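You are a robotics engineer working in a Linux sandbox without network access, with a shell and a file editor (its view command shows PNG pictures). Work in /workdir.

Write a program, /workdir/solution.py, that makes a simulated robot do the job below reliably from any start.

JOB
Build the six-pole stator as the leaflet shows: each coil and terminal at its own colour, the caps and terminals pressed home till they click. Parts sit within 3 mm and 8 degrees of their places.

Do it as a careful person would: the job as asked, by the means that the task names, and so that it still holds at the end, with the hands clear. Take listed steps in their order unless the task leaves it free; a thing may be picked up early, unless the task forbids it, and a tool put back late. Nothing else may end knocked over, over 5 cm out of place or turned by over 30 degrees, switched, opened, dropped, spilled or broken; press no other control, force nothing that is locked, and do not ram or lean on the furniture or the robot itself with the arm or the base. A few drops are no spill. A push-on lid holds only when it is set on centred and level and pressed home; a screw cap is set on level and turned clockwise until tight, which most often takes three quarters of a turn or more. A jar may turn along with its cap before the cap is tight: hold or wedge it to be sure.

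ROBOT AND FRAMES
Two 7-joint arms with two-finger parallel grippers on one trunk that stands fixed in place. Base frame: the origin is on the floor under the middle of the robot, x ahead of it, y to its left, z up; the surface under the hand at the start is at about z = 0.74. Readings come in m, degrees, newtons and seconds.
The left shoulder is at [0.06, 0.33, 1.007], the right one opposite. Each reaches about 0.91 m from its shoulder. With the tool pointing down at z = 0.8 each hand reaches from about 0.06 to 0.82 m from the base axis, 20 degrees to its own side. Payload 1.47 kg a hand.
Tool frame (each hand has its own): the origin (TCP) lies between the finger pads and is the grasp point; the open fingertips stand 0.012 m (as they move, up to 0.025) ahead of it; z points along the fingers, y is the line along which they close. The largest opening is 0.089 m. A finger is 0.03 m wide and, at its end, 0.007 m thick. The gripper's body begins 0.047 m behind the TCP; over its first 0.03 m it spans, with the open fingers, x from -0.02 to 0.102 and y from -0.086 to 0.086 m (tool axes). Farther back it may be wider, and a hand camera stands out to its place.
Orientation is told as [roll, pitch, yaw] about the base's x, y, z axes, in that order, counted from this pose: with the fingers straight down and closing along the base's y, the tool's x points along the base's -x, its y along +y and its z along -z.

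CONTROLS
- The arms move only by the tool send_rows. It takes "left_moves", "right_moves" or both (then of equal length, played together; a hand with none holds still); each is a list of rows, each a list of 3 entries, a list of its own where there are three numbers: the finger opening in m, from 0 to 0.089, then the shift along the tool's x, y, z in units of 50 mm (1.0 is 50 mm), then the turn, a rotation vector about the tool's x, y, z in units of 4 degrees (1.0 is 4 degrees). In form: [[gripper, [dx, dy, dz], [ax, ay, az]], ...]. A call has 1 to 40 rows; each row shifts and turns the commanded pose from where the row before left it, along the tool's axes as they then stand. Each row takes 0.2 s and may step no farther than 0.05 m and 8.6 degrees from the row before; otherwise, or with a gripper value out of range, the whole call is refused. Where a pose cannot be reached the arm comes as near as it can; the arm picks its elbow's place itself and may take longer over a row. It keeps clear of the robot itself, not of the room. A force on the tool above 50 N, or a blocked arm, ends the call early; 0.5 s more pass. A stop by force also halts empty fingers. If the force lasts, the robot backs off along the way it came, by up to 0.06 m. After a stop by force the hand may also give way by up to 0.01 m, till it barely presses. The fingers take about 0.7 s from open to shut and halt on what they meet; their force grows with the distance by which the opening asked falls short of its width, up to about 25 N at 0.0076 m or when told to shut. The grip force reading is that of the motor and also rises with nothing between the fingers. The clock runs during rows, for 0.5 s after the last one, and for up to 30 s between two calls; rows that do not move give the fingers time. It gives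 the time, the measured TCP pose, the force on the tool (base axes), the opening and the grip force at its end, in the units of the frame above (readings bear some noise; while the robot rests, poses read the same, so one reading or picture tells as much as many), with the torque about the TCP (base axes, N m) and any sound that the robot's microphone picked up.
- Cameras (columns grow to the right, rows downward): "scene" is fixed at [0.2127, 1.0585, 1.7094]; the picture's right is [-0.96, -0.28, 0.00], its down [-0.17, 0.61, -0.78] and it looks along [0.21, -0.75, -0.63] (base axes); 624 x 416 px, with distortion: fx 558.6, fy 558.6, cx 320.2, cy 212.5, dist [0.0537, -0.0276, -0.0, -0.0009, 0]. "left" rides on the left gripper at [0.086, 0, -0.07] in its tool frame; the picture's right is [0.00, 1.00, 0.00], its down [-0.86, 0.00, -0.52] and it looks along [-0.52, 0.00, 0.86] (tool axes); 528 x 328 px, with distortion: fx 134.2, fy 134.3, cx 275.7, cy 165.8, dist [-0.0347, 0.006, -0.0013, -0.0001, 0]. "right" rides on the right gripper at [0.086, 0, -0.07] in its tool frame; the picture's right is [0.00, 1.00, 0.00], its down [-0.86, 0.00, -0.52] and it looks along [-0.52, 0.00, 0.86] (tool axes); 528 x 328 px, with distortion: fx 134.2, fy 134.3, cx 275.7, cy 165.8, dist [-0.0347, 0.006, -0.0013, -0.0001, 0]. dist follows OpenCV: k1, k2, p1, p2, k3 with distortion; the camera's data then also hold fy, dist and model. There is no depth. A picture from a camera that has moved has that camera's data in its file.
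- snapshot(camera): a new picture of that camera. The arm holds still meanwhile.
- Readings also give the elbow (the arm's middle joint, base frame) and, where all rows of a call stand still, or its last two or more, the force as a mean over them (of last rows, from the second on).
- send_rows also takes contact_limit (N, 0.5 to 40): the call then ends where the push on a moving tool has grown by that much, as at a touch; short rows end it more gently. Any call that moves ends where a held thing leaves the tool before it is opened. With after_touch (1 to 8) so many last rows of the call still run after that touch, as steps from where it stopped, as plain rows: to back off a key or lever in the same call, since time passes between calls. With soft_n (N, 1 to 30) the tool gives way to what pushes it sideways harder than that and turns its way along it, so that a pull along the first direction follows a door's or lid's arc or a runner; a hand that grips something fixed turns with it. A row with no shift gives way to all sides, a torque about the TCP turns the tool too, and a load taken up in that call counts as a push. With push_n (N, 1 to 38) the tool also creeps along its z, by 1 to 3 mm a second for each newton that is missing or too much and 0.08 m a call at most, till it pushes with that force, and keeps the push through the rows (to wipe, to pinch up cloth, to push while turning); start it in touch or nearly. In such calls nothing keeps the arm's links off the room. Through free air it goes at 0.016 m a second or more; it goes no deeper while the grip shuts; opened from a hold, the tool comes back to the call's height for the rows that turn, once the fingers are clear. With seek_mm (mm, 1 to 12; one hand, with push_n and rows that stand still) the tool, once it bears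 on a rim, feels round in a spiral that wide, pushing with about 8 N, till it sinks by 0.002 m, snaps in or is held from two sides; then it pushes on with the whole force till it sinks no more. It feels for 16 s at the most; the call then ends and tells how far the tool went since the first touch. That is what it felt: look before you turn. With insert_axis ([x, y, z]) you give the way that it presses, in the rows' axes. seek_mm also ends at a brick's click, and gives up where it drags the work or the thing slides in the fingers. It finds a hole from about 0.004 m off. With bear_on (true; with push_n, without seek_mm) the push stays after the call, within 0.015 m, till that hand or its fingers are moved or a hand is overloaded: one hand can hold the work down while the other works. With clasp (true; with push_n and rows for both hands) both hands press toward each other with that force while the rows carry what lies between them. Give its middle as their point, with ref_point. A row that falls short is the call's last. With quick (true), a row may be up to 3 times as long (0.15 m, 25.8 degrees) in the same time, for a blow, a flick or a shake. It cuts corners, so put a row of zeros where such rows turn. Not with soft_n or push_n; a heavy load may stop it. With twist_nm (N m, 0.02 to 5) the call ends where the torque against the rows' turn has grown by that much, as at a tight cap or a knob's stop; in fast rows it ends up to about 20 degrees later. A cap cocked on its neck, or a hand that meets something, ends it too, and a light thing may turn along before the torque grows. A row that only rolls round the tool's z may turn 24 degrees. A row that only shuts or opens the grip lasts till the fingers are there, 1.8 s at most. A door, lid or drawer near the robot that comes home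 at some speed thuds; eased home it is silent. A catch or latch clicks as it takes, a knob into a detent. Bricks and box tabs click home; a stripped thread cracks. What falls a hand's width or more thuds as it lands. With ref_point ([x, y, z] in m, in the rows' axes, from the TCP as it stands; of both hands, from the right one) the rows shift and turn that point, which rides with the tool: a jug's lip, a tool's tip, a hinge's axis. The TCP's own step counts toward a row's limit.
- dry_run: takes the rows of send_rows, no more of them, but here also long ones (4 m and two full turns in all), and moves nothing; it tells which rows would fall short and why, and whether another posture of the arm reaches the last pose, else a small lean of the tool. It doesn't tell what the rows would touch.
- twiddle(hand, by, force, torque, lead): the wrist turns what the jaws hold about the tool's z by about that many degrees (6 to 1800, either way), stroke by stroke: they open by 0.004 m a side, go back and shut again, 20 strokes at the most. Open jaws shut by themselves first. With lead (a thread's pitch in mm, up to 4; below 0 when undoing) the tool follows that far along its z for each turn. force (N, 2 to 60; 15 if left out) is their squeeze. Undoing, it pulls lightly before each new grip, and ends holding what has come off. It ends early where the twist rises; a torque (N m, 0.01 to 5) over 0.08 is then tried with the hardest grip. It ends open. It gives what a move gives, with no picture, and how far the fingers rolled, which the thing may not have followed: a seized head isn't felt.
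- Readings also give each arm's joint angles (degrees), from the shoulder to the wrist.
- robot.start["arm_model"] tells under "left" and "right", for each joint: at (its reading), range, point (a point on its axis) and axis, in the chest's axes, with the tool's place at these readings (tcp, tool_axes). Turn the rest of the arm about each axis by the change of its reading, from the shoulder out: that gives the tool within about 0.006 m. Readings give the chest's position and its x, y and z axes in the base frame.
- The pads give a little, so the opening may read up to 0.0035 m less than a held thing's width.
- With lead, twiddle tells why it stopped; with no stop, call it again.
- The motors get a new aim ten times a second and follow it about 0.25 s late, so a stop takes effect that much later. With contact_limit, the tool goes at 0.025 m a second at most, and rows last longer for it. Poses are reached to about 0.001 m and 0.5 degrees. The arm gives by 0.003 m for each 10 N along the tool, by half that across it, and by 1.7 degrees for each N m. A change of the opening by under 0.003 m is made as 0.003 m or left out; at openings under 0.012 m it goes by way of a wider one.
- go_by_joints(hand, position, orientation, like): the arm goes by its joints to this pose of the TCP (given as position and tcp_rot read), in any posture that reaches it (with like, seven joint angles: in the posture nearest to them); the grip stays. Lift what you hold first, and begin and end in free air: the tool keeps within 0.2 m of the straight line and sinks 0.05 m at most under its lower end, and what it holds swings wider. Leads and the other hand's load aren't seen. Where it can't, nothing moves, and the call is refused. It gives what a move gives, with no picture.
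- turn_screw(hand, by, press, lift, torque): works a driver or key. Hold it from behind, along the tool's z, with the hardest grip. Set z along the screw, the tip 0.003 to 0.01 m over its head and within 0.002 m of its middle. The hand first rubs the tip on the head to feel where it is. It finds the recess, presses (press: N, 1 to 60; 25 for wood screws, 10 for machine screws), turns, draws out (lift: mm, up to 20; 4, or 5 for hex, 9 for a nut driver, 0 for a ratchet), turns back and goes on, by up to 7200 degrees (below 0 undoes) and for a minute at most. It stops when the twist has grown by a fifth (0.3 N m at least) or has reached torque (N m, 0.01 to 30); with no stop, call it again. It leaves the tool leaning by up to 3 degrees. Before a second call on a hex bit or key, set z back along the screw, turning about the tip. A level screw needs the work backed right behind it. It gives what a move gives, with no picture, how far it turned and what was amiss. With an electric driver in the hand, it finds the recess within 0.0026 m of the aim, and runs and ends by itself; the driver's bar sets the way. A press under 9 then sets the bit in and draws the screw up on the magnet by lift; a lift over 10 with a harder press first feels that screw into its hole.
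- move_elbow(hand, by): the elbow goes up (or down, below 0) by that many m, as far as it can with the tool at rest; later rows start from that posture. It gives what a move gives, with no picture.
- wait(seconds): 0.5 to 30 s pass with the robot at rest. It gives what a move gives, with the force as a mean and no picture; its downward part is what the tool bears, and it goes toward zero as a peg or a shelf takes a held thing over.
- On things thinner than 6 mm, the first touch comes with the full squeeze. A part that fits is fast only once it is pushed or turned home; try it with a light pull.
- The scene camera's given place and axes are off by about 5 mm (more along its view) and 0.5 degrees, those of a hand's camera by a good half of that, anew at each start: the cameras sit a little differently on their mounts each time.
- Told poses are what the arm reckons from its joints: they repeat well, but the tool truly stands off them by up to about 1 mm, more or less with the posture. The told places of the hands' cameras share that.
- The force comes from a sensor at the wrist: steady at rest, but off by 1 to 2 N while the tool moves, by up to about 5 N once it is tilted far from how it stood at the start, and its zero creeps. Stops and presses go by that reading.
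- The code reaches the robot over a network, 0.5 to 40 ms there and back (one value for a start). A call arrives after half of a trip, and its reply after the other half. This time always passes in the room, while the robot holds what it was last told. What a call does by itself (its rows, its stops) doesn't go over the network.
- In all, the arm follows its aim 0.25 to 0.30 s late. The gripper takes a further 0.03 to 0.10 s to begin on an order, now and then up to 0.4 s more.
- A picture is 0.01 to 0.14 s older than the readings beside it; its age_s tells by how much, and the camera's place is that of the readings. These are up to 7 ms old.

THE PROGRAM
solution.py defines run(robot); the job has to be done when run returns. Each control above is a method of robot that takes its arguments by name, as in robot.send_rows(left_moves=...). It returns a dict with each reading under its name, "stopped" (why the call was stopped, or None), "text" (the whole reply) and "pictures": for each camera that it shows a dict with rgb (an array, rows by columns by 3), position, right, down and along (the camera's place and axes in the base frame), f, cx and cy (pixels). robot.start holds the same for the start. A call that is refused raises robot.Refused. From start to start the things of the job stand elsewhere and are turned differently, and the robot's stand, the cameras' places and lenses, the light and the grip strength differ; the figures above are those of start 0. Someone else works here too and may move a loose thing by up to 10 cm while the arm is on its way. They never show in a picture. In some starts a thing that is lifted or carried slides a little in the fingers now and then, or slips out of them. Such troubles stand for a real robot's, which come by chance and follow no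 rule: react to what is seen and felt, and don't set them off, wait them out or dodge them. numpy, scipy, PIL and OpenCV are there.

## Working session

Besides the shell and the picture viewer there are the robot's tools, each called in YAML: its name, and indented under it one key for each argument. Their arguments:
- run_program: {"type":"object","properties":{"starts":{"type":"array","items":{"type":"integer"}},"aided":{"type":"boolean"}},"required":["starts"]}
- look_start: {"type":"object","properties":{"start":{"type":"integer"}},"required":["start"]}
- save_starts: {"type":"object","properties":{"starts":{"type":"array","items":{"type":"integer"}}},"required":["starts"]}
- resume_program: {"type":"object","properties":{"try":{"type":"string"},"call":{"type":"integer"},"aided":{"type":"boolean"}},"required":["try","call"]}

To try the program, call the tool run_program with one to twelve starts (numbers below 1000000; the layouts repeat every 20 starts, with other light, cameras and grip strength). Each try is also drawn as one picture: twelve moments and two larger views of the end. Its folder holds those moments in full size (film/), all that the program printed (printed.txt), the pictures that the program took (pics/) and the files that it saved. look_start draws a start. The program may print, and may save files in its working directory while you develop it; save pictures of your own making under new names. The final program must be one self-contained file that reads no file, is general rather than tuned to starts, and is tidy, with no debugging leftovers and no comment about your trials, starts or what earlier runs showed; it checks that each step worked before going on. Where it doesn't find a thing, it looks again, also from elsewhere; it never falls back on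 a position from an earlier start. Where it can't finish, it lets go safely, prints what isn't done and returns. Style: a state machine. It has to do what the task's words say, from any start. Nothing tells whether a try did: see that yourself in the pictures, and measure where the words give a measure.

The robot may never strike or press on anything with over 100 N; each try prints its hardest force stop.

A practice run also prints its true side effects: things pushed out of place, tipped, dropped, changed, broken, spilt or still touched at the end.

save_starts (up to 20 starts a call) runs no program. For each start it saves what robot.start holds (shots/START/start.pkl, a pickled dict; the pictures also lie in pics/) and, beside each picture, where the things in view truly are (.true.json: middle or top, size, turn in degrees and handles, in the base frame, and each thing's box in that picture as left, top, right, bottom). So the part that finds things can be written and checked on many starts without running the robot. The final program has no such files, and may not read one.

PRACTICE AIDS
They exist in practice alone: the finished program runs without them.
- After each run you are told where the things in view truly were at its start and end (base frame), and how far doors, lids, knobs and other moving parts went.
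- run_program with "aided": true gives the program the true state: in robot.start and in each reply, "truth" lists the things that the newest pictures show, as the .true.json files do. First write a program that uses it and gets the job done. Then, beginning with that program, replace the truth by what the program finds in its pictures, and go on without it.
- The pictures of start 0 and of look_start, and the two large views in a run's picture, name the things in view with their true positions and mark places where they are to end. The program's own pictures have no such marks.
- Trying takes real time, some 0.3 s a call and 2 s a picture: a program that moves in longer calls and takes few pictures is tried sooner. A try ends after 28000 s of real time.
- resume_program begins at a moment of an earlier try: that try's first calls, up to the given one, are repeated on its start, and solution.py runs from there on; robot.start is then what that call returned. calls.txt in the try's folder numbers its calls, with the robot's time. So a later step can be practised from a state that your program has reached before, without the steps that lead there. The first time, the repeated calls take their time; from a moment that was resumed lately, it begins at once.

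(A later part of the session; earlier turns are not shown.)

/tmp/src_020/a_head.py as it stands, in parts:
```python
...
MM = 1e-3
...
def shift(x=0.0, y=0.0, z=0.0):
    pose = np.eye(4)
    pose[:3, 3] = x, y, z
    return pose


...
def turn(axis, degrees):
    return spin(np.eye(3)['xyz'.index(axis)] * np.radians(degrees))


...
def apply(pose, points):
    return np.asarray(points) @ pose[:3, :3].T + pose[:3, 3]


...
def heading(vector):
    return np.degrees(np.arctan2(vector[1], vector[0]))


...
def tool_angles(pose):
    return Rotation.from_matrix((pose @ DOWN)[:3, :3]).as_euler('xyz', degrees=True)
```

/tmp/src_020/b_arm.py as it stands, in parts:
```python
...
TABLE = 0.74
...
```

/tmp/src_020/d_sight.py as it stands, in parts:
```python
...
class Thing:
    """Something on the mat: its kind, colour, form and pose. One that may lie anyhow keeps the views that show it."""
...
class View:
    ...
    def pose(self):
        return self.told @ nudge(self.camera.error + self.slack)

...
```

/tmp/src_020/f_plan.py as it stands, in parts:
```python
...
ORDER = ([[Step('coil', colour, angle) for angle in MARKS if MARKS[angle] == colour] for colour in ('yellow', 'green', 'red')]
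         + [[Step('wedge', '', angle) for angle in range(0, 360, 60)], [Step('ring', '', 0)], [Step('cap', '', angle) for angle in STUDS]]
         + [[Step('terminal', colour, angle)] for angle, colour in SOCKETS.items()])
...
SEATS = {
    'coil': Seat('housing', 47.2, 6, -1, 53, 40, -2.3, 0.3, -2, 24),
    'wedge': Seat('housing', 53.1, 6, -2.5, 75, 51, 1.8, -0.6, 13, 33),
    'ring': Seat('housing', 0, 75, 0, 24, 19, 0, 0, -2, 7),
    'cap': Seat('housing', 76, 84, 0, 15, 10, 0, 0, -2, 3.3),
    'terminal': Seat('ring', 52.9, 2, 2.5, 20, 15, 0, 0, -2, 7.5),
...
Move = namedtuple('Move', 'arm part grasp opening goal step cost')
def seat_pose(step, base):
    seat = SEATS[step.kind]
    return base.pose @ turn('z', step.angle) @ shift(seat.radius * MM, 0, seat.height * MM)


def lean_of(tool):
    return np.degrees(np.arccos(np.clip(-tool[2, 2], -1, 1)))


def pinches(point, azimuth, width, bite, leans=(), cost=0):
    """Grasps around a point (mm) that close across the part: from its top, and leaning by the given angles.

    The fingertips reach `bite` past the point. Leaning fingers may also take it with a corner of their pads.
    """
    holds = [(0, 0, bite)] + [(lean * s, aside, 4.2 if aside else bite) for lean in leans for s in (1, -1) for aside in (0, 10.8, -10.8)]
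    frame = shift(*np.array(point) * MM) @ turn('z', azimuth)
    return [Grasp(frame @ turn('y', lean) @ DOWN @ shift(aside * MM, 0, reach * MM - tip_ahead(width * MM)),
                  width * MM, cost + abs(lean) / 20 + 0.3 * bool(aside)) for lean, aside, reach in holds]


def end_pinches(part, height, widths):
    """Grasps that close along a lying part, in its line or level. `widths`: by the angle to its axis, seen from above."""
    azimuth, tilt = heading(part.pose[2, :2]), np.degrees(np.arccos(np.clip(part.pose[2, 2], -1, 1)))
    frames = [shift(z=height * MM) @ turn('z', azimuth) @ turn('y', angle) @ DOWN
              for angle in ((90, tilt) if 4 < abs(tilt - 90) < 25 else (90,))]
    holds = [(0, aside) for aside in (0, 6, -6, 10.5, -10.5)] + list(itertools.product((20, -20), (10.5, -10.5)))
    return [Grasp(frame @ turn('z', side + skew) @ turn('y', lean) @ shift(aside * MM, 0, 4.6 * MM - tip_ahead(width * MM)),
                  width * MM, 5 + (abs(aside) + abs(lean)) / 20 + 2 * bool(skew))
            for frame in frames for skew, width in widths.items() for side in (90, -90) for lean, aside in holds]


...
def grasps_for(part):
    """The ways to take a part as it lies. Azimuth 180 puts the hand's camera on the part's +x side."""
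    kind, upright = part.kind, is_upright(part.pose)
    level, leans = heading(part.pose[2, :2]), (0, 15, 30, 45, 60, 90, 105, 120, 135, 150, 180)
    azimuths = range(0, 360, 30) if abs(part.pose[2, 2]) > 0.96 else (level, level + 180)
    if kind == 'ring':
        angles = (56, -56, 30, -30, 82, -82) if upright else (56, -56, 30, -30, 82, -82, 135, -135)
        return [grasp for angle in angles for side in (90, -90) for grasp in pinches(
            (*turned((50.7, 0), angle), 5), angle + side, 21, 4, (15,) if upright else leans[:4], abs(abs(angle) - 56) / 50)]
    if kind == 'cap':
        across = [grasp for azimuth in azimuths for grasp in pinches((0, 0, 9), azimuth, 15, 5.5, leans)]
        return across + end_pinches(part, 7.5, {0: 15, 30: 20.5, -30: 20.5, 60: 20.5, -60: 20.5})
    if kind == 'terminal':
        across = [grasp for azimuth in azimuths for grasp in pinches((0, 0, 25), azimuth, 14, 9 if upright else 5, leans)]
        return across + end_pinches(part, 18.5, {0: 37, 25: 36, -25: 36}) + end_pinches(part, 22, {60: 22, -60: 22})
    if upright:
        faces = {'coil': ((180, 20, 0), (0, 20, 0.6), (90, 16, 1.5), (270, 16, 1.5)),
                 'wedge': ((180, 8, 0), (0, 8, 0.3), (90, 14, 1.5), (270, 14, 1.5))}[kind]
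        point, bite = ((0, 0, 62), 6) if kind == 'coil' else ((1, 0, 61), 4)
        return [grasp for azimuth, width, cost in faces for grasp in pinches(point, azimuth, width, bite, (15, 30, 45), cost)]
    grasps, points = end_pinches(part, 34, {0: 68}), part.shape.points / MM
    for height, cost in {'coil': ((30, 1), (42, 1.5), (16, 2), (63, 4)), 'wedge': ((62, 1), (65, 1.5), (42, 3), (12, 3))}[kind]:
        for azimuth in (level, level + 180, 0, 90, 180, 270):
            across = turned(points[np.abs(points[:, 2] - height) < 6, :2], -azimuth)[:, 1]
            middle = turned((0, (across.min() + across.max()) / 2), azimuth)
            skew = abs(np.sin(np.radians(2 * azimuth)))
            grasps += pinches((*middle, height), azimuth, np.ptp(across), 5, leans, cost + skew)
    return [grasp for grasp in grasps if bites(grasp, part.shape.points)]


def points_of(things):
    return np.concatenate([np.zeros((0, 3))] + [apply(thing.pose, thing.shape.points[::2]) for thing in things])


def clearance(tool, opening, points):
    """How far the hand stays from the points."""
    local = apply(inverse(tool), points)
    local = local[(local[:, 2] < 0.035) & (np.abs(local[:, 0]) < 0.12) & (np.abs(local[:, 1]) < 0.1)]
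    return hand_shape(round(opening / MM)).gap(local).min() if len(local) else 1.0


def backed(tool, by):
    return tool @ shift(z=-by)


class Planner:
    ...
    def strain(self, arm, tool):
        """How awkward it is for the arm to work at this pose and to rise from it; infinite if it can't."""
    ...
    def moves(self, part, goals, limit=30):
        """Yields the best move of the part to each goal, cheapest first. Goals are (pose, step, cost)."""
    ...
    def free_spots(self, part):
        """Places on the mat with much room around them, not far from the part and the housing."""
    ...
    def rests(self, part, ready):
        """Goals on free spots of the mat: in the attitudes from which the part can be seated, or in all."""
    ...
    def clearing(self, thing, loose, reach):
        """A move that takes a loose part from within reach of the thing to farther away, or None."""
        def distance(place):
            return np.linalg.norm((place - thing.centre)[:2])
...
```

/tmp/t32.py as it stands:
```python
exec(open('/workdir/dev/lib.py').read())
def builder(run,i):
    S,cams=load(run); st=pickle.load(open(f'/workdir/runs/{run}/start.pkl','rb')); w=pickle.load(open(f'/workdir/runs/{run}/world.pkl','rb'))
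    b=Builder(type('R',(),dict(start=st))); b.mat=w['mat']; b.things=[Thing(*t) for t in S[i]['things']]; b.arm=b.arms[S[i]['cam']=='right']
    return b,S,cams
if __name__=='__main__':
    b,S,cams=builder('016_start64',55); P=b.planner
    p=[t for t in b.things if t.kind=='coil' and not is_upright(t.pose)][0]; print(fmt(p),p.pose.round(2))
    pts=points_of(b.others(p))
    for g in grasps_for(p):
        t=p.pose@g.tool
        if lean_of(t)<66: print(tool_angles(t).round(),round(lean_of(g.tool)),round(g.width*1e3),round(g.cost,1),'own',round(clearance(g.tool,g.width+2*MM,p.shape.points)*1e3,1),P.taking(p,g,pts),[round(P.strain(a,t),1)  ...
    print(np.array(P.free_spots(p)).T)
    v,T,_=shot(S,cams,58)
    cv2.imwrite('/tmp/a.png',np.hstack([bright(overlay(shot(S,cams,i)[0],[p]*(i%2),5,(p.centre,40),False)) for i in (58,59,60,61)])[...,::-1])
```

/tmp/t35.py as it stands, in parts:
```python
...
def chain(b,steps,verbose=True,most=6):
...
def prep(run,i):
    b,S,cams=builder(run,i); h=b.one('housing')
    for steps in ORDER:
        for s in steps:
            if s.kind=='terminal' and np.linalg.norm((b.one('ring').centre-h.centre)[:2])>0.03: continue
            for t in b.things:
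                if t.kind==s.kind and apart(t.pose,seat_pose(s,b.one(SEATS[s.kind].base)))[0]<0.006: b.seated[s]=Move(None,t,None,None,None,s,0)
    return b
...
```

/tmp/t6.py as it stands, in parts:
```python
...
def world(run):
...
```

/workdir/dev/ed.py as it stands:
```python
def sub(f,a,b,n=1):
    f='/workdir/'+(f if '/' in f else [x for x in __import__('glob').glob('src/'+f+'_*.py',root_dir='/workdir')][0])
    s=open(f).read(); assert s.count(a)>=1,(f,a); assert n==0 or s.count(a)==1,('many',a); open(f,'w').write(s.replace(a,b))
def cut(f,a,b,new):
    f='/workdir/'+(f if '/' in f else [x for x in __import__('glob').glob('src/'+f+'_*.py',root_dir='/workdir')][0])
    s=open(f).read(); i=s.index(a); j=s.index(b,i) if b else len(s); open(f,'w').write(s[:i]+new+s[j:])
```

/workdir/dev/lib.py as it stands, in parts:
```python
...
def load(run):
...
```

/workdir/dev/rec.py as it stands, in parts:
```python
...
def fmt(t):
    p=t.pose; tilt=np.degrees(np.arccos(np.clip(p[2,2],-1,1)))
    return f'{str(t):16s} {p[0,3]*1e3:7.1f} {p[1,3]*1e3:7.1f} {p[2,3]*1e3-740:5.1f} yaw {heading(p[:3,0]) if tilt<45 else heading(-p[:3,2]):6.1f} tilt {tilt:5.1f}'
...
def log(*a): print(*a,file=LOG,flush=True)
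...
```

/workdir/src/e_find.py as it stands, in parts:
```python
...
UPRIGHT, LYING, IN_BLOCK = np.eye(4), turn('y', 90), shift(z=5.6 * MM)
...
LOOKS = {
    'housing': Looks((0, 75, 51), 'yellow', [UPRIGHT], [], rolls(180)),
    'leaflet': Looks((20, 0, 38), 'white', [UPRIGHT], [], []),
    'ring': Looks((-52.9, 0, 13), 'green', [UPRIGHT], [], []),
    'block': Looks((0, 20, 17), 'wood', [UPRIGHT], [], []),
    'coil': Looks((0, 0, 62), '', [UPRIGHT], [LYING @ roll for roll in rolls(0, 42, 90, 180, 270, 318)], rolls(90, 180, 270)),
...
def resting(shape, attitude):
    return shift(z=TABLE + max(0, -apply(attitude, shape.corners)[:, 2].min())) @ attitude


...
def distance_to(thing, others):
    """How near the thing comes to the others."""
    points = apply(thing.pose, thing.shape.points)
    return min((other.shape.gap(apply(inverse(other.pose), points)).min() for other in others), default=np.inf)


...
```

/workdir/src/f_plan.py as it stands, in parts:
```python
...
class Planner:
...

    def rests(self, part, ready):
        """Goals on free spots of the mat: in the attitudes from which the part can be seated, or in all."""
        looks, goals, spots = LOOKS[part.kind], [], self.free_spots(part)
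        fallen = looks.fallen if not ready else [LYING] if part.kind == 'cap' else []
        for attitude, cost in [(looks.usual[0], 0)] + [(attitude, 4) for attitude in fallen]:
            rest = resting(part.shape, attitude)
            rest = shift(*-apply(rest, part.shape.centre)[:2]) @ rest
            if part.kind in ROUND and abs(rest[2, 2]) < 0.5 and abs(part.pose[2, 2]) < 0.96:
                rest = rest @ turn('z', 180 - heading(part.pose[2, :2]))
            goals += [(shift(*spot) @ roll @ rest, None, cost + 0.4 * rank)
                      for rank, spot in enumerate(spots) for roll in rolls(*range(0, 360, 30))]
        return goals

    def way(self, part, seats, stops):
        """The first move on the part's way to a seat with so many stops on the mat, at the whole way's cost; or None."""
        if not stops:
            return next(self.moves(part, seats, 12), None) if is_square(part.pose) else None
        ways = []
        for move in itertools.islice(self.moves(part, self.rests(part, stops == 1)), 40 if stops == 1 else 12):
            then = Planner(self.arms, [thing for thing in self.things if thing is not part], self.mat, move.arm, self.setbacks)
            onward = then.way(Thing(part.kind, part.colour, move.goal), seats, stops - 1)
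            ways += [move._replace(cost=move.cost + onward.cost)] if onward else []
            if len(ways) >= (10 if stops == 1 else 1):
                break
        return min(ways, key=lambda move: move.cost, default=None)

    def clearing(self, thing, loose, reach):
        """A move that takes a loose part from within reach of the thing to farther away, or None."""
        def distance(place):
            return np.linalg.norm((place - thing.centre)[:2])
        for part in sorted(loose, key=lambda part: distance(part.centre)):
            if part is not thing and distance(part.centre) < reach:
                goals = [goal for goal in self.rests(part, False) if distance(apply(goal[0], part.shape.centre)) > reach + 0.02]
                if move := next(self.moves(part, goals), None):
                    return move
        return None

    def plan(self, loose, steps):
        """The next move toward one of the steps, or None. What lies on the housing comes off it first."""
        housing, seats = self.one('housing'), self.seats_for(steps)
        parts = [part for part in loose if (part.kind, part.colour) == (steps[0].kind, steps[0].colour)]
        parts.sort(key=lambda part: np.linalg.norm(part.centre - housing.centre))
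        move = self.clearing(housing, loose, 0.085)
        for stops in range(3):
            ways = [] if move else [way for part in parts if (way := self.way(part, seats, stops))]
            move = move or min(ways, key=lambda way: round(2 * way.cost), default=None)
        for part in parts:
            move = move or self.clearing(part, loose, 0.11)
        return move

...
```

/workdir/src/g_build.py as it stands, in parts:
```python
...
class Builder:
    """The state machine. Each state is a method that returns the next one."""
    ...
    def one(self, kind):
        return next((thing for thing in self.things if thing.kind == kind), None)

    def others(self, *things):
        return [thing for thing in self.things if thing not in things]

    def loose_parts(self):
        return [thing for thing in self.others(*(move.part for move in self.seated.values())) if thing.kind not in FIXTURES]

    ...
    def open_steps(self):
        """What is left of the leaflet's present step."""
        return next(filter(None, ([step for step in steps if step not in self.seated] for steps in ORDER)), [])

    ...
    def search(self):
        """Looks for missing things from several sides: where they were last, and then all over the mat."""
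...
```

```bash
cd /workdir; cat > /tmp/t47.py <<'EOF'
exec(open('/tmp/t35.py').read().split("if __name__=='__main__':\n    b=prep")[0])
def why(b,p):
    P=b.planner; pts=points_of(b.others(p)); out=[]
    h=b.one('housing'); d=(p.centre-h.pose[:3,3]); print(fmt(p),'r',round(np.hypot(*d[:2])*1e3),'az',round(heading(d)),'housing',h.pose[:2,3]*1e3)
    for g in grasps_for(p):
        t=p.pose@g.tool
        if lean_of(t)>=66 or clearance(g.tool,g.width+2*MM,p.shape.points)<0: continue
        room=min(P.room(q,g.width+7*MM,pts) for q in (t,backed(t,.02),backed(t,.04)))
        out.append((room,tool_angles(t).round(),round(lean_of(t)),round(g.width*1e3),[round(P.strain(a,t),1) for a in b.arms] if room>-0.002 else None))
    out.sort(key=lambda o:-o[0])
    for o in out[:12]: print('  ',round(o[0]*1e3,1),*o[1:])
if __name__=='__main__':
  for run,i in (('021_start160',-1),('021_start164',-1)):
    b=prep(run,i)
    h=b.one('housing')
    caps=[t for t in b.loose_parts() if t.kind=='cap']; print([fmt(c) for c in caps])
    if not caps:
        P={'021_start160':shift(.674,-.0167,.7475)@turn('z',31)@turn('y',-90),'021_start164':shift(.463,-.0578,.74)}[run]
        b.things.append(Thing('cap','',P))
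    p=[t for t in b.loose_parts() if t.kind=='cap'][0]; why(b,p)
    print(chain(b,b.open_steps()))
EOF
python3 /tmp/t47.py
```

```text
[]
cap                674.0   -16.7   7.5 yaw   31.0 tilt  90.0 r 98 az 6 housing [570.23 -30.83]
   -2.6 [ 0. 30. 31.] 30 15 None
   -2.6 [   0.  -30. -149.] 30 15 None
   -3.2 [   0.  -20. -179.] 20 20 None
   -4.8 [   0.   -0. -149.] 0 15 None
   -5.5 [   0.  -15. -149.] 15 15 None
   -6.2 [   0.    0. -179.] 0 20 None
   -6.2 [   0.  -20. -119.] 20 20 None
   -6.4 [  0. -20. 151.] 20 20 None
   -8.8 [   0.    0. -119.] 0 20 None
   -8.8 [-0. -0. 61.] 0 20 None
   -9.4 [  0.  20. -29.] 20 20 None
   -9.5 [ 0. -0.  1.] 0 20 None
NONE  (2s)
[]
cap                463.0   -57.8   0.0 yaw    0.0 tilt   0.0 r 96 az -126 housing [519.26  19.67]
   0.2 [ 0. -0. 30.] 0 15 [np.float64(0.0), inf]
   0.2 [ 0. -0. 30.] 0 15 [np.float64(0.0), inf]
   -1.5 [   0.   60. -150.] 60 15 [inf, np.float64(0.0)]
   -2.4 [   0.   45. -120.] 45 15 None
   -3.1 [   0.   30. -120.] 30 15 None
   -3.1 [  0. -30.  60.] 30 15 None
   -3.1 [   0.   30. -150.] 30 15 None
   -3.1 [ -0. -30.  30.] 30 15 None
   -3.1 [   0.   45. -150.] 45 15 None
   -3.3 [  0.  60. 180.] 60 15 None
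   -3.4 [  0.  45. -90.] 45 15 None
   -3.4 [  0.  60. -90.] 60 15 None
NONE  (6s)
```

```bash
cd /workdir; cat > /tmp/t48.py <<'EOF'
exec(open('/tmp/t47.py').read().split("if __name__=='__main__':\n  for run")[0])
import copy
kind=sys.argv[1]; N=int(sys.argv[2]); rng=np.random.default_rng(2); bad=0
runs=['020_start132','020_start133','020_start134','020_start135','020_start136','020_start137']
W={r:(pickle.load(open(f'/workdir/runs/{r}/world.pkl','rb')),pickle.load(open(f'/workdir/runs/{r}/start.pkl','rb'))) for r in runs}
n={'coil':1,'wedge':3,'cap':5,'terminal':7}[kind]
for trial in range(N):
    w,st=W[runs[trial%6]]
    b=Builder(type('R',(),dict(start=st))); b.things=[Thing(*t) for t in w['things']]; b.mat=w['mat']; b.arm=b.arms[0]; h=b.one('housing')
    todo=[s for steps in ORDER[:n] for s in steps]+ORDER[n][:-1]
    for s in todo:
        p=[t for t in b.loose_parts() if (t.kind,t.colour)==(s.kind,s.colour)][0]; p.pose=seat_pose(s,b.one(SEATS[s.kind].base)); b.seated[s]=Move(None,p,None,None,None,s,0)
    s=b.open_steps()[0]; p=[t for t in b.loose_parts() if (t.kind,t.colour)==(s.kind,s.colour)][0]
    atts=LOOKS[kind].usual[:1]+LOOKS[kind].fallen
    while True:
        k=rng.integers(len(atts)); az=rng.uniform(0,360); rest=resting(p.shape,atts[k]); rest=shift(*-apply(rest,p.shape.centre)[:2])@rest
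        p.pose=h.pose@shift(z=-TABLE)@turn('z',az)@shift(rng.uniform(.085,.135))@turn('z',rng.uniform(0,360))@rest
        g=distance_to(p,[h])
        if 0<g<.012 and distance_to(p,b.others(p,h))>0: break
    d=fmt(p); r=chain(b,b.open_steps()); bad+='NONE' in r
    print(k,'gap',round(g*1e3),'az',round(az),r,flush=True)
print('bad',bad,'of',N)
EOF
(timeout 550 python3 /tmp/t48.py cap 24 > /tmp/o1.txt &) ; timeout 550 python3 /tmp/t48.py terminal 18; sleep 5; cat /tmp/o1.txt
```

```text
0 gap 9 az 94 teL w22 z31 0>0 ly c15.0 | teL w14 z21 60>30 SEAT c6.0  (3s)
0 gap 6 az 36 teL w14 z14 0>0 ly c10.8 | teL w14 z21 60>30 SEAT c6.0  (3s)
0 gap 9 az 223 teR w14 z21 60>30 SEAT c7.9  (0s)
0 gap 12 az 248 teR w14 z21 60>30 SEAT c6.9  (0s)
0 gap 8 az 18 teL w36 z16 0>0 ly c14.2 | teL w14 z21 60>30 SEAT c6.0  (2s)
0 gap 1 az 221 teL w14 z36 0>0 ly c12.5 | teL w14 z21 60>30 SEAT c6.0  (3s)
0 gap 1 az 31 NONE  (2s)
0 gap 2 az 198 teL w14 z36 0>0 ly c11.7 | teL w14 z21 60>30 SEAT c6.0  (2s)
0 gap 2 az 340 NONE  (1s)
0 gap 4 az 55 teL w14 z14 0>0 ly c11.4 | teL w14 z21 60>30 SEAT c6.0  (2s)
0 gap 8 az 350 NONE  (1s)
0 gap 5 az 152 teL w36 z14 0>0 ly c15.0 | teL w14 z21 60>30 SEAT c6.0  (3s)
0 gap 11 az 102 teL w14 z21 60>30 SEAT c6.3  (0s)
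0 gap 8 az 350 teL w37 z18 0>0 ly c13.0 | teL w14 z21 60>30 SEAT c6.0  (3s)
0 gap 8 az 55 teL w22 z22 0>0 ly c13.4 | teL w14 z21 60>30 SEAT c6.0  (3s)
0 gap 11 az 88 teL w14 z14 0>0 ly c11.3 | teL w14 z21 60>30 SEAT c6.0  (2s)
0 gap 3 az 222 NONE  (1s)
0 gap 2 az 57 teL w36 z14 0>0 ly c13.5 | teL w14 z21 60>30 SEAT c6.0  (3s)
bad 4 of 18
1 gap 3 az 141 caL w20 z2 0>0 ly c18.8 | caR w15 z5 60>30 SEAT c6.3  (4s)
2 gap 5 az 38 NONE  (7s)
2 gap 6 az 188 teL w37 z18 0>0 ly c5.0 | NONE  (8s)
1 gap 3 az 62 caL w20 z-2 0>0 ly c18.0 | caL w15 z5 60>30 SEAT c6.5  (2s)
0 gap 9 az 221 caL w15 z10 0>0 SEAT c0.4  (1s)
1 gap 4 az 21 caL w15 z-2 0>0 ly c15.9 | caL w15 z5 60>30 SEAT c5.6  (2s)
2 gap 8 az 31 NONE  (6s)
0 gap 7 az 74 caL w15 z10 0>0 SEAT c0.3  (0s)
1 gap 6 az 96 caL w15 z-2 0>0 ly c15.8 | caL w15 z5 60>30 SEAT c5.6  (2s)
2 gap 9 az 327 NONE  (6s)
```

```bash
cd /workdir; cat /tmp/o1.txt | tail -15; cat > /tmp/e.py <<'EOF'
exec(open('/workdir/dev/ed.py').read())
sub('f',"""    The fingertips reach `bite` past the point. Leaning fingers may also take it with a corner of their pads.
    \"\"\"
    holds = [(0, 0, bite)] + [(lean * s, aside, 4.2 if aside else bite) for lean in leans for s in (1, -1) for aside in (0, 10.8, -10.8)]
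""","""    The fingertips reach `bite` past the point. They may also take it with a corner of their pads.
    \"\"\"
    angles = sorted({lean * s for lean in leans for s in (1, -1)} - {0})
    holds = [(0, 0, bite)] + [(0, aside, bite) for aside in (10.8, -10.8) if 0 in leans]
    holds += [(lean, aside, 4.2 if aside else bite) for lean in angles for aside in (0, 10.8, -10.8)]
""")
sub('f',"cost + abs(lean) / 20 + 0.3 * bool(aside))","cost + abs(lean) / 20 + (0.3 if lean else 2) * bool(aside))")
sub('f',"itertools.product((20, -20), (10.5, -10.5))","itertools.product((20, -20, 40, -40), (10.5, -10.5))")
sub('f',"pinches((0, 0, 9), azimuth, 15, 5.5, leans)]","pinches((0, 0, 9 if part.pose[2, 2] > -0.5 else 6), azimuth, 15, 5.5, leans)]")
EOF
python3 /tmp/e.py; grep -n "leans" src/f_plan.py
```

```text
1 gap 3 az 141 caL w20 z2 0>0 ly c18.8 | caR w15 z5 60>30 SEAT c6.3  (4s)
2 gap 5 az 38 NONE  (7s)
2 gap 6 az 188 teL w37 z18 0>0 ly c5.0 | NONE  (8s)
1 gap 3 az 62 caL w20 z-2 0>0 ly c18.0 | caL w15 z5 60>30 SEAT c6.5  (2s)
0 gap 9 az 221 caL w15 z10 0>0 SEAT c0.4  (1s)
1 gap 4 az 21 caL w15 z-2 0>0 ly c15.9 | caL w15 z5 60>30 SEAT c5.6  (2s)
2 gap 8 az 31 NONE  (6s)
0 gap 7 az 74 caL w15 z10 0>0 SEAT c0.3  (0s)
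1 gap 6 az 96 caL w15 z-2 0>0 ly c15.8 | caL w15 z5 60>30 SEAT c5.6  (2s)
2 gap 9 az 327 NONE  (6s)
1 gap 8 az 252 teR w37 z18 0>0 ly c6.1 | teR w14 z16 30>30 ly c4.8 | NONE  (6s)
0 gap 7 az 321 caL w15 z10 0>0 SEAT c0.3  (0s)
0 gap 3 az 61 caL w15 z10 0>0 SEAT c0.4  (1s)
0 gap 3 az 32 caL w15 z10 0>0 SEAT c1.5  (1s)
0 gap 3 az 222 teL w37 z18 0>0 ly c5.0 | NONE  (10s)
39:def pinches(point, azimuth, width, bite, leans=(), cost=0):
44:    angles = sorted({lean * s for lean in leans for s in (1, -1)} - {0})
45:    holds = [(0, 0, bite)] + [(0, aside, bite) for aside in (10.8, -10.8) if 0 in leans]
73:    level, leans = heading(part.pose[2, :2]), (0, 15, 30, 45, 60, 90, 105, 120, 135, 150, 180)
78:            (*turned((50.7, 0), angle), 5), angle + side, 21, 4, (15,) if upright else leans[:4], abs(abs(angle) - 56) / 50)]
80:        across = [grasp for azimuth in azimuths for grasp in pinches((0, 0, 9 if part.pose[2, 2] > -0.5 else 6), azimuth, 15, 5.5, leans)]
83:        across = [grasp for azimuth in azimuths for grasp in pinches((0, 0, 25), azimuth, 14, 9 if upright else 5, leans)]
96:            grasps += pinches((*middle, height), azimuth, np.ptp(across), 5, leans, cost + skew)
```

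```bash
cd /workdir; pkill -f t48.py; (timeout 560 python3 /tmp/t48.py cap 24 > /tmp/o1.txt &) ; timeout 550 python3 /tmp/t48.py terminal 18 | grep -c NONE;  timeout 300 python3 /tmp/t48.py wedge 10; cat /tmp/o1.txt
```

```text
4
3 gap 10 az 107 weL w68 z34 0>0 ly c18.1 | weL w15 z58 60>30 up c6.5 | weL w8 z62 0>0 SEAT c0.0  (4s)
3 gap 2 az 99 weL w24 z12 0>0 ly c19.8 | weL w15 z58 45>45 up c7.4 | weL w8 z62 0>0 SEAT c0.0  (3s)
0 gap 8 az 54 weL w8 z62 0>0 SEAT c0.0  (0s)
2 gap 10 az 333 weR w68 z34 0>0 ly c17.7 | weL w16 z58 60>30 up c7.9 | weR w8 z62 0>0 SEAT c0.7  (4s)
1 gap 3 az 186 weL w8 z61 60>30 up c6.1 | weL w8 z62 0>0 SEAT c0.0  (1s)
0 gap 11 az 301 weL w8 z62 0>0 SEAT c0.0  (0s)
0 gap 11 az 162 weL w8 z62 0>0 SEAT c0.2  (0s)
2 gap 8 az 337 weL w24 z12 0>0 ly c20.0 | weL w16 z58 60>30 up c6.5 | weL w8 z62 0>0 SEAT c0.0  (5s)
3 gap 10 az 76 weL w68 z34 0>0 ly c16.4 | weL w15 z58 60>30 up c6.5 | weL w8 z62 0>0 SEAT c0.0  (3s)
0 gap 6 az 221 weR w8 z62 0>0 SEAT c0.9  (0s)
bad 0 of 10
1 gap 3 az 141 caL w20 z2 0>0 ly c18.8 | caR w15 z5 60>30 SEAT c6.3  (4s)
2 gap 5 az 38 NONE  (7s)
2 gap 6 az 188 teL w37 z18 0>0 ly c5.0 | NONE  (9s)
1 gap 3 az 62 caL w20 z-2 0>0 ly c18.0 | caL w15 z5 60>30 SEAT c6.5  (3s)
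0 gap 9 az 221 caL w15 z9 0>0 SEAT c2.4  (1s)
1 gap 4 az 21 caL w15 z-2 0>0 ly c15.9 | caL w15 z5 60>30 SEAT c5.6  (2s)
2 gap 8 az 31 NONE  (8s)
0 gap 7 az 74 caL w15 z9 0>0 SEAT c2.4  (1s)
1 gap 6 az 96 caL w15 z-2 0>0 ly c15.8 | caL w15 z5 60>30 SEAT c5.6  (3s)
2 gap 9 az 327 NONE  (7s)
1 gap 8 az 252 teR w37 z18 0>0 ly c6.1 | teR w14 z16 30>30 ly c4.8 | NONE  (8s)
0 gap 7 az 321 caL w15 z9 0>0 SEAT c2.3  (1s)
0 gap 3 az 61 caL w15 z9 0>0 SEAT c2.5  (1s)
0 gap 3 az 32 caL w15 z9 0>0 SEAT c3.6  (1s)
```

```bash
cd /workdir; pkill -f t48.py; sed -e 's/    d=fmt(p); r=chain/    if trial not in map(int,sys.argv[3:]): continue\n    why(b,p); P=b.planner; print([(lean_of(m.part.pose@m.grasp.tool).round(),lean_of(m.goal@m.grasp.tool).round(),round(m.cost,1)) for m in itertools.islice(P.moves(p,P.rests(p,False)),3)])\n    d=fmt(p); r=chain/' /tmp/t48.py > /tmp/t49.py; python3 /tmp/t49.py cap 12 1 6 9 10 | cut -c1-150 | awk 'NR%16<7||NR%16>13'
```

```text
cap                545.5    26.9  15.0 yaw -171.9 tilt 180.0 r 95 az 37 housing [470.06 -30.99]
   4.2 [   0.    0. -124.] 0 15 [np.float64(0.0), np.float64(0.0)]
   4.2 [   0.    0. -124.] 0 15 [np.float64(0.0), np.float64(0.0)]
   -2.2 [   0.    0. -154.] 0 15 None
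   -2.2 [   0.    0. -154.] 0 15 None
   -2.8 [   0.  -30. -154.] 30 15 None
[(np.float64(0.0), np.float64(0.0), np.float64(14.0)), (np.float64(0.0), np.float64(0.0), np.float64(14.0)), (np.float64(0.0), np.float64(0.0), np.flo
2 gap 5 az 38 NONE  (7s)
cap                504.3    20.2  15.0 yaw  -91.3 tilt 180.0 r 98 az 31 housing [420.51 -30.05]
   6.4 [  -0.    0. -136.] 0 15 [np.float64(0.0), np.float64(0.0)]
   6.4 [  -0.    0. -136.] 0 15 [np.float64(0.0), np.float64(0.0)]
   -1.3 [ 0. 60. 44.] 60 15 [np.float64(0.0), inf]
   -1.9 [  -0.    0. -136.] 0 15 [np.float64(0.0), np.float64(0.0)]
   -1.9 [  -0.    0. -136.] 0 15 [np.float64(0.0), np.float64(0.0)]
   -1.9 [ 0. 30. 14.] 30 15 [np.float64(0.0), inf]
2 gap 8 az 31 NONE  (7s)
cap                652.4  -133.5  15.0 yaw  -74.5 tilt 180.0 r 99 az -33 housing [569.85 -79.71]
   6.4 [ -0.  -0. 134.] 0 15 [inf, np.float64(0.0)]
   6.4 [ -0.  -0. 134.] 0 15 [inf, np.float64(0.0)]
   -0.9 [ -0.  -0. 134.] 0 15 [inf, np.float64(0.0)]
   -0.9 [ -0.  -0. 134.] 0 15 [inf, np.float64(0.0)]
   -1.4 [  0.  60. -46.] 60 15 [inf, inf]
   -2.5 [ -0. -30. 134.] 30 15 None
   -2.5 [  0.  30. -46.] 30 15 None
cap                485.8  -130.6   7.5 yaw -112.7 tilt  90.0 r 99 az -108 housing [519.68 -29.51]
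   -0.7 [  -0.   60. -113.] 60 15 [inf, np.float64(0.0)]
   -1.9 [  -0.   45. -113.] 45 15 [inf, np.float64(0.0)]
   -2.4 [  0.  40. -83.] 40 20 None
   -2.6 [  -0.   40. -143.] 40 20 None
   -3.1 [  0. -30.  67.] 30 15 None
   -3.1 [  -0.   30. -113.] 30 15 None
   -3.4 [  -0.   15. -113.] 15 15 None
   -3.4 [  0. -15.  67.] 15 15 None
```

```bash
cd /workdir; cat > /tmp/t50.py <<'EOF'
import re,glob,numpy as np
for f in sorted(glob.glob('/workdir/runs/0[12]*_start*/log.txt')):
    run=f.split('/')[-2]
    if run<'013': continue
    L=open(f).read().split('\n'); st=None; H=None; t0=None; forced=False
    for l in L:
        m=re.match(r'   housing +(\S+) +(\S+)',l)
        if m: H=np.array([float(m[1]),float(m[2])])
        m=re.match(r"STATE (\w+) (?:\('([a-z ]+)', (\S+)\))?",l)
        if m:
            if m[1]=='dropped' and not forced and H is not None: print(run,kind,st,'dt',t-t0,'moved',np.round(np.linalg.norm(p-p0)),'r',np.round(np.linalg.norm(p[:2]-H)),'r0',np.round(np.linalg.norm(p0[:2]-H)),'z',round(p[2]-740),last[-70:])
            st=m[1]; kind=m[2]; forced=False
        if 'FORCED' in l: forced=True
        m=re.search(r' t(\d+) n\d+ \[([^]]*)\]',l)
        if m:
            t=int(m[1]); p=np.array(m[2].split(),float); last=l.split(' w ')[1][:75]
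            if st=='grasp' and ' n3 ' in l: t0,p0=t,p
EOF
python3 /tmp/t50.py
```

```text
015_start48 wedge carry dt 1 moved 20.0 r 217.0 r0 218.0 z 102 0.0 stopped in row 4 (right hand): the held thing left the tool;
015_start48 red terminal carry dt 2 moved 20.0 r 251.0 r0 251.0 z 47 0.0 stopped in row 4 (right hand): the held thing left the tool;
016_start64 red coil carry dt 1 moved 20.0 r 255.0 r0 255.0 z 102 0.0 stopped in row 4 (left hand): the held thing left the tool; 
016_start64 red coil carry dt 3 moved 110.0 r 225.0 r0 254.0 z 187 topped in row 5 (left hand): the held thing left the tool;  heard: thu
016_start67 green coil carry dt 1 moved 20.0 r 241.0 r0 241.0 z 101 0.0 stopped in row 4 (left hand): the held thing left the tool; 
016_start67 green coil carry dt 1 moved 20.0 r 242.0 r0 242.0 z 101 0.0 stopped in row 4 (left hand): the held thing left the tool; 
016_start67 ring carry dt 3 moved 137.0 r 117.0 r0 204.0 z 132 topped in row 8 (right hand): the held thing left the tool; heard: thu
016_start67 ring carry dt 3 moved 120.0 r 97.0 r0 153.0 z 132 topped in row 7 (right hand): the held thing left the tool; heard: thu
016_start79 green coil carry dt 5 moved 124.0 r 132.0 r0 192.0 z 189 topped in row 11 (left hand): the held thing left the tool; heard: thu
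016_start79 green coil carry dt 2 moved 20.0 r 225.0 r0 226.0 z 102 0.0 stopped in row 4 (left hand): the held thing left the tool; 
017_start100 yellow coil carry dt 3 moved 110.0 r 124.0 r0 138.0 z 193 0.0 stopped in row 5 (left hand): the held thing left the tool; 
017_start100 wedge grasp dt 1 moved 21.0 r 125.0 r0 124.0 z 102 0.0 stopped in row 4 (left hand): the held thing left the tool; 
017_start102 yellow coil carry dt 9 moved 175.0 r 171.0 r0 167.0 z 200 topped in row 3 (right hand): the held thing left the tool; heard: thu
017_start105 green coil carry dt 7 moved 149.0 r 181.0 r0 143.0 z 156 topped in row 27 (left hand): the held thing left the tool; heard: thu
017_start109 red coil grasp dt 1 moved 21.0 r 226.0 r0 226.0 z 102 topped in row 4 (left hand): the held thing left the tool;  hardest pr
017_start109 wedge grasp dt 1 moved 21.0 r 143.0 r0 143.0 z 102 topped in row 4 (left hand): the held thing left the tool;  hardest pr
019_start124 yellow coil carry dt 3 moved 124.0 r 175.0 r0 236.0 z 189 topped in row 6 (left hand): the held thing left the tool;  heard: thu
019_start125 yellow coil grasp dt 2 moved 21.0 r 153.0 r0 153.0 z 103 0.0 stopped in row 4 (right hand): the held thing left the tool;
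019_start125 wedge carry dt 2 moved 25.0 r 151.0 r0 152.0 z 108 0.0 stopped in row 1 (left hand): the held thing left the tool; 
019_start125 wedge grasp dt 1 moved 21.0 r 152.0 r0 152.0 z 102 0.0 stopped in row 4 (left hand): the held thing left the tool; 
019_start125 wedge grasp dt 1 moved 20.0 r 152.0 r0 152.0 z 103 0.0 stopped in row 4 (left hand): the held thing left the tool; 
019_start125 ring carry dt 4 moved 235.0 r 63.0 r0 264.0 z 133 0.0 stopped in row 12 (right hand): the held thing left the tool
019_start125 red terminal carry dt 5 moved 132.0 r 181.0 r0 207.0 z 155 topped in row 19 (right hand): the held thing left the tool heard: thu
019_start127 green terminal carry dt 6 moved 97.0 r 170.0 r0 171.0 z 128 topped in row 4 (right hand): the held thing left the tool; heard: thu
019_start128 wedge carry dt 9 moved 264.0 r 125.0 r0 366.0 z 189 topped in row 32 (left hand): the held thing left the tool; heard: thu
019_start128 wedge grasp dt 2 moved 19.0 r 205.0 r0 205.0 z 50 0.0 stopped in row 4 (left hand): the held thing left the tool; 
019_start128 wedge grasp dt 1 moved 19.0 r 165.0 r0 165.0 z 50 0.0 stopped in row 4 (left hand): the held thing left the tool; 
019_start128 wedge grasp dt 1 moved 19.0 r 166.0 r0 166.0 z 50 0.0 stopped in row 4 (left hand): the held thing left the tool; 
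019_start128 wedge grasp dt 1 moved 18.0 r 167.0 r0 167.0 z 50 0.0 stopped in row 4 (left hand): the held thing left the tool; 
019_start128 wedge grasp dt 2 moved 18.0 r 167.0 r0 167.0 z 49 0.0 stopped in row 4 (left hand): the held thing left the tool; 
019_start128 wedge grasp dt 2 moved 19.0 r 170.0 r0 170.0 z 50 0.0 stopped in row 4 (left hand): the held thing left the tool; 
019_start128 wedge grasp dt 2 moved 18.0 r 170.0 r0 170.0 z 49 0.0 stopped in row 4 (left hand): the held thing left the tool; 
019_start128 wedge grasp dt 2 moved 18.0 r 171.0 r0 171.0 z 50 0.0 stopped in row 4 (left hand): the held thing left the tool; 
019_start128 wedge grasp dt 2 moved 20.0 r 171.0 r0 172.0 z 50 0.0 stopped in row 4 (left hand): the held thing left the tool; 
019_start128 wedge grasp dt 1 moved 18.0 r 173.0 r0 173.0 z 50 0.0 stopped in row 4 (left hand): the held thing left the tool; 
019_start128 wedge grasp dt 1 moved 20.0 r 173.0 r0 174.0 z 50 0.0 stopped in row 4 (left hand): the held thing left the tool; 
019_start128 wedge grasp dt 1 moved 19.0 r 175.0 r0 175.0 z 50 0.0 stopped in row 4 (left hand): the held thing left the tool; 
019_start128 wedge grasp dt 2 moved 18.0 r 175.0 r0 175.0 z 49 0.0 stopped in row 4 (left hand): the held thing left the tool; 
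019_start128 wedge grasp dt 2 moved 19.0 r 176.0 r0 176.0 z 50 0.0 stopped in row 4 (left hand): the held thing left the tool; 
019_start128 wedge grasp dt 1 moved 18.0 r 177.0 r0 177.0 z 50 0.0 stopped in row 4 (left hand): the held thing left the tool; 
019_start128 wedge grasp dt 2 moved 18.0 r 179.0 r0 178.0 z 50 0.0 stopped in row 4 (left hand): the held thing left the tool; 
019_start128 wedge grasp dt 1 moved 20.0 r 179.0 r0 179.0 z 50 0.0 stopped in row 4 (left hand): the held thing left the tool; 
019_start128 wedge grasp dt 2 moved 18.0 r 180.0 r0 180.0 z 49 0.0 stopped in row 4 (left hand): the held thing left the tool; 
019_start128 wedge grasp dt 1 moved 19.0 r 181.0 r0 181.0 z 50 0.0 stopped in row 4 (left hand): the held thing left the tool; 
019_start130 cap carry dt 3 moved 172.0 r 177.0 r0 311.0 z 136 topped in row 11 (right hand): the held thing left the tool heard: thu
020_start134 wedge grasp dt 1 moved 19.0 r 258.0 r0 258.0 z 101 0.0 stopped in row 4 (left hand): the held thing left the tool; 
020_start136 cap carry dt 3 moved 144.0 r 173.0 r0 308.0 z 62 0.0 stopped in row 6 (right hand): the held thing left the tool;
020_start139 wedge carry dt 2 moved 20.0 r 259.0 r0 261.0 z 102 0.0 stopped in row 1 (left hand): the held thing left the tool; 
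020_start139 ring grasp dt 1 moved 20.0 r 185.0 r0 185.0 z 47 0.0 stopped in row 4 (left hand): the held thing left the tool; 
020_start139 red terminal carry dt 6 moved 151.0 r 126.0 r0 178.0 z 154 0.0 stopped in row 22 (right hand): the held thing left the tool
020_start147 green coil carry dt 3 moved 81.0 r 165.0 r0 242.0 z 102 0.0 stopped in row 5 (left hand): the held thing left the tool; 
021_start160 red coil carry dt 4 moved 84.0 r 116.0 r0 163.0 z 150 0.0 stopped in row 14 (left hand): the held thing left the tool;
021_start160 wedge grasp dt 1 moved 21.0 r 125.0 r0 125.0 z 103 0.0 stopped in row 4 (left hand): the held thing left the tool; 
021_start164 wedge carry dt 3 moved 59.0 r 147.0 r0 200.0 z 103 0.0 stopped in row 7 (left hand): the held thing left the tool; 
021_start164 ring carry dt 3 moved 119.0 r 120.0 r0 172.0 z 132 0.0 stopped in row 6 (right hand): the held thing left the tool;
```

```bash
cd /workdir; cat > /tmp/e.py <<'EOF'
exec(open('/workdir/dev/ed.py').read())
sub('f','''    def rests(self, part, ready):
        """Goals on free spots of the mat: in the attitudes from which the part can be seated, or in all."""
        looks, goals, spots = LOOKS[part.kind], [], self.free_spots(part)
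        fallen = looks.fallen if not ready else [LYING] if part.kind == 'cap' else []
        for attitude, cost in [(looks.usual[0], 0)] + [(attitude, 4) for attitude in fallen]:
''','''    def rests(self, part, attitudes):
        """Goals on free spots of the mat: in the part's usual attitude, and in the given ones."""
        goals, spots = [], self.free_spots(part)
        for attitude, cost in [(LOOKS[part.kind].usual[0], 0)] + [(attitude, 4) for attitude in attitudes]:
''')
sub('f','''        ways = []
        for move in itertools.islice(self.moves(part, self.rests(part, stops == 1)), 40 if stops == 1 else 12):
''','''        ways, attitudes = [], LOOKS[part.kind].fallen if stops > 1 else [LYING] if part.kind == 'cap' else []
        for move in itertools.islice(self.moves(part, self.rests(part, attitudes)), 40 if stops == 1 else 12):
''')
sub('f','''                goals = [goal for goal in self.rests(part, False) if distance(apply(goal[0], part.shape.centre)) > reach + 0.02]
''','''                goals = self.rests(part, LOOKS[part.kind].fallen)
                goals = [goal for goal in goals if distance(apply(goal[0], part.shape.centre)) > reach + 0.02]
''')
sub('f','''    def plan(self, loose, steps):''','''    def tipping(self, part):
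        """For an upturned cap: a move that sets it down aslant, so that it falls on its side, or else one to the open mat."""
        tilts = (120, 180) if part.kind == 'cap' and part.pose[2, 2] < -0.9 else ()
        return next((move for tilt in tilts for move in self.moves(part, self.rests(part, [turn('y', tilt)]))), None)

    def plan(self, loose, steps):''')
sub('f',"move = move or self.clearing(part, loose, 0.11)","move = move or self.tipping(part) or self.clearing(part, loose, 0.11)")
EOF
python3 /tmp/e.py; (timeout 560 python3 /tmp/t48.py cap 10 > /tmp/o1.txt &) ; timeout 500 python3 /tmp/t35.py | cut -c1-170;  cat /tmp/o1.txt
```

```text
coL w20 z62 0>0 SEAT c0.0  (0s)
coL w68 z34 0>2 ly c15.8 | coL w37 z30 30>60 up c6.8 | coL w20 z62 0>0 SEAT c0.0  (5s)
coil 3 gap 9 coL w68 z34 0>0 ly c15.8 | coL w34 z42 45>45 up c6.3 | coL w20 z62 0>0 SEAT c0.0  (9s)
coil 0 gap 27 coL w34 z30 30>60 up c6.9 | coL w20 z62 0>0 SEAT c0.0  (1s)
coil 5 gap 24 coL w42 z29 60>30 up c6.3 | coL w20 z62 0>0 SEAT c0.0  (1s)
coil 1 gap 17 coL w42 z29 60>30 up c6.3 | coL w20 z62 0>0 SEAT c0.0  (1s)
coil 5 gap 0 coL w42 z21 30>30 ly c19.0 | coL w42 z41 60>30 up c8.5 | coL w20 z62 0>0 SEAT c0.0  (9s)
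coil 1 gap 19 coL w68 z34 0>0 ly c17.9 | coL w42 z34 45>45 up c8.9 | coL w20 z62 0>0 SEAT c0.0  (7s)
coil 4 gap 10 coL w37 z53 0>0 ly c16.6 | coL w37 z42 45>45 up c6.3 | coL w20 z62 0>0 SEAT c0.0  (9s)
coil 4 gap 13 coL w37 z30 0>0 ly c15.3 | coL w37 z25 60>30 up c5.8 | coL w20 z62 0>0 SEAT c0.0  (5s)
coil 4 gap 21 coL w37 z21 30>30 ly c17.8 | coL w37 z21 30>60 up c8.4 | coL w20 z62 0>0 SEAT c0.0  (5s)
coil 2 gap 16 coL w37 z42 45>45 up c6.3 | coL w20 z62 0>0 SEAT c0.0  (1s)
coil 4 gap 9 coL w37 z30 0>0 ly c16.6 | coL w37 z35 45>45 up c7.1 | coL w20 z62 0>0 SEAT c0.0  (8s)
coil 5 gap 12 coL w25 z56 45>45 up c11.3 | coL w20 z62 0>0 SEAT c0.0  (1s)
coil 4 gap 2 coL w37 z19 0>0 ly c16.1 | coL w37 z42 45>45 up c6.3 | coL w20 z62 0>0 SEAT c0.0  (9s)
coil 1 gap 19 coL w42 z30 30>60 up c9.4 | coL w20 z62 0>0 SEAT c0.0  (1s)
wedge 2 gap 32 weL w68 z34 0>0 ly c16.4 | weL w15 z58 45>45 up c7.4 | weL w8 z62 0>0 SEAT c0.0  (5s)
wedge 0 gap 3 weL w68 z34 0>0 ly c15.7 | weL w8 z61 60>30 up c6.1 | weL w8 z62 0>0 SEAT c0.0  (4s)
wedge 0 gap 25 weL w68 z34 0>0 ly c16.1 | weL w8 z61 60>30 up c6.7 | weL w8 z62 0>0 SEAT c0.0  (5s)
wedge 1 gap 8 weL w68 z34 0>0 ly c19.0 | weL w16 z56 30>60 up c8.5 | weL w8 z62 0>0 SEAT c0.0  (4s)
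wedge 2 gap 19 weL w68 z34 0>0 ly c16.1 | weL w15 z58 60>30 up c6.5 | weL w8 z62 0>0 SEAT c0.0  (3s)
wedge 1 gap 26 weL w68 z34 0>0 ly c16.9 | weL w16 z55 45>45 up c7.9 | weL w8 z62 0>0 SEAT c0.0  (3s)
wedge 0 gap 37 weL w68 z34 0>0 ly c16.1 | weL w8 z61 60>30 up c6.5 | weL w8 z62 0>0 SEAT c0.0  (3s)
wedge 0 gap 54 weL w68 z34 0>0 ly c15.1 | weL w8 z61 60>30 up c6.1 | weL w8 z62 0>0 SEAT c0.0  (3s)
wedge 0 gap 34 weL w68 z34 0>0 ly c16.1 | weL w8 z61 60>30 up c6.7 | weL w8 z62 0>0 SEAT c0.0  (5s)
wedge 1 gap 25 weL w68 z34 0>0 ly c19.5 | weL w16 z56 30>60 up c8.5 | weL w8 z62 0>0 SEAT c0.0  (3s)
wedge 2 gap 5 weL w68 z34 0>0 ly c17.2 | weL w15 z58 60>30 up c6.5 | weL w8 z62 0>0 SEAT c0.0  (3s)
wedge 1 gap 11 weR w16 z58 60>30 up c8.5 | weR w8 z62 0>0 SEAT c0.6  (1s)
wedge 1 gap 14 weL w68 z34 0>0 ly c16.5 | weL w16 z55 45>45 up c6.9 | weL w8 z62 0>0 SEAT c0.0  (5s)
wedge 0 gap 13 weR w8 z61 60>30 up c8.1 | weR w8 z62 0>0 SEAT c0.0  (1s)
1 gap 3 az 141 caL w20 z2 0>0 ly c18.8 | caR w15 z5 60>30 SEAT c6.3  (4s)
2 gap 5 az 38 caL w15 z5 0>0 ly c14.0 | caL w15 z5 0>60 ly c15.6 | caL w15 z-2 30>0 ly c15.2 | caL w15 z5 60>30 SEAT c5.9  (20s)
2 gap 6 az 188 teL w37 z18 0>0 ly c5.0 | caL w15 z5 0>0 ly c13.3 | caR w15 z5 0>60 ly c16.3 | caR w15 z18 0>30 ly c17.2 | caR w15 z2 45>45 SEAT c6.3  (25s)
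1 gap 3 az 62 caL w20 z-2 0>0 ly c18.0 | caL w15 z5 60>30 SEAT c6.5  (3s)
0 gap 9 az 221 caL w15 z9 0>0 SEAT c2.4  (1s)
1 gap 4 az 21 caL w15 z-2 0>0 ly c15.9 | caL w15 z5 60>30 SEAT c5.6  (2s)
2 gap 8 az 31 caL w15 z5 0>0 ly c13.3 | caL w15 z-4 60>0 ly c12.6 | caL w15 z-2 30>0 ly c17.5 | caR w15 z2 45>45 SEAT c8.1  (22s)
0 gap 7 az 74 caL w15 z9 0>0 SEAT c2.4  (1s)
1 gap 6 az 96 caL w15 z-2 0>0 ly c15.8 | caL w15 z5 60>30 SEAT c5.6  (3s)
2 gap 9 az 327 caR w15 z5 0>0 ly c14.0 | caR w15 z-1 30>30 ly c13.0 | caR w15 z5 0>60 ly c15.6 | caR w15 z18 0>30 ly c16.9 | caR w15 z5 60>30 SEAT c5.6  (25s)
bad 0 of 10
```

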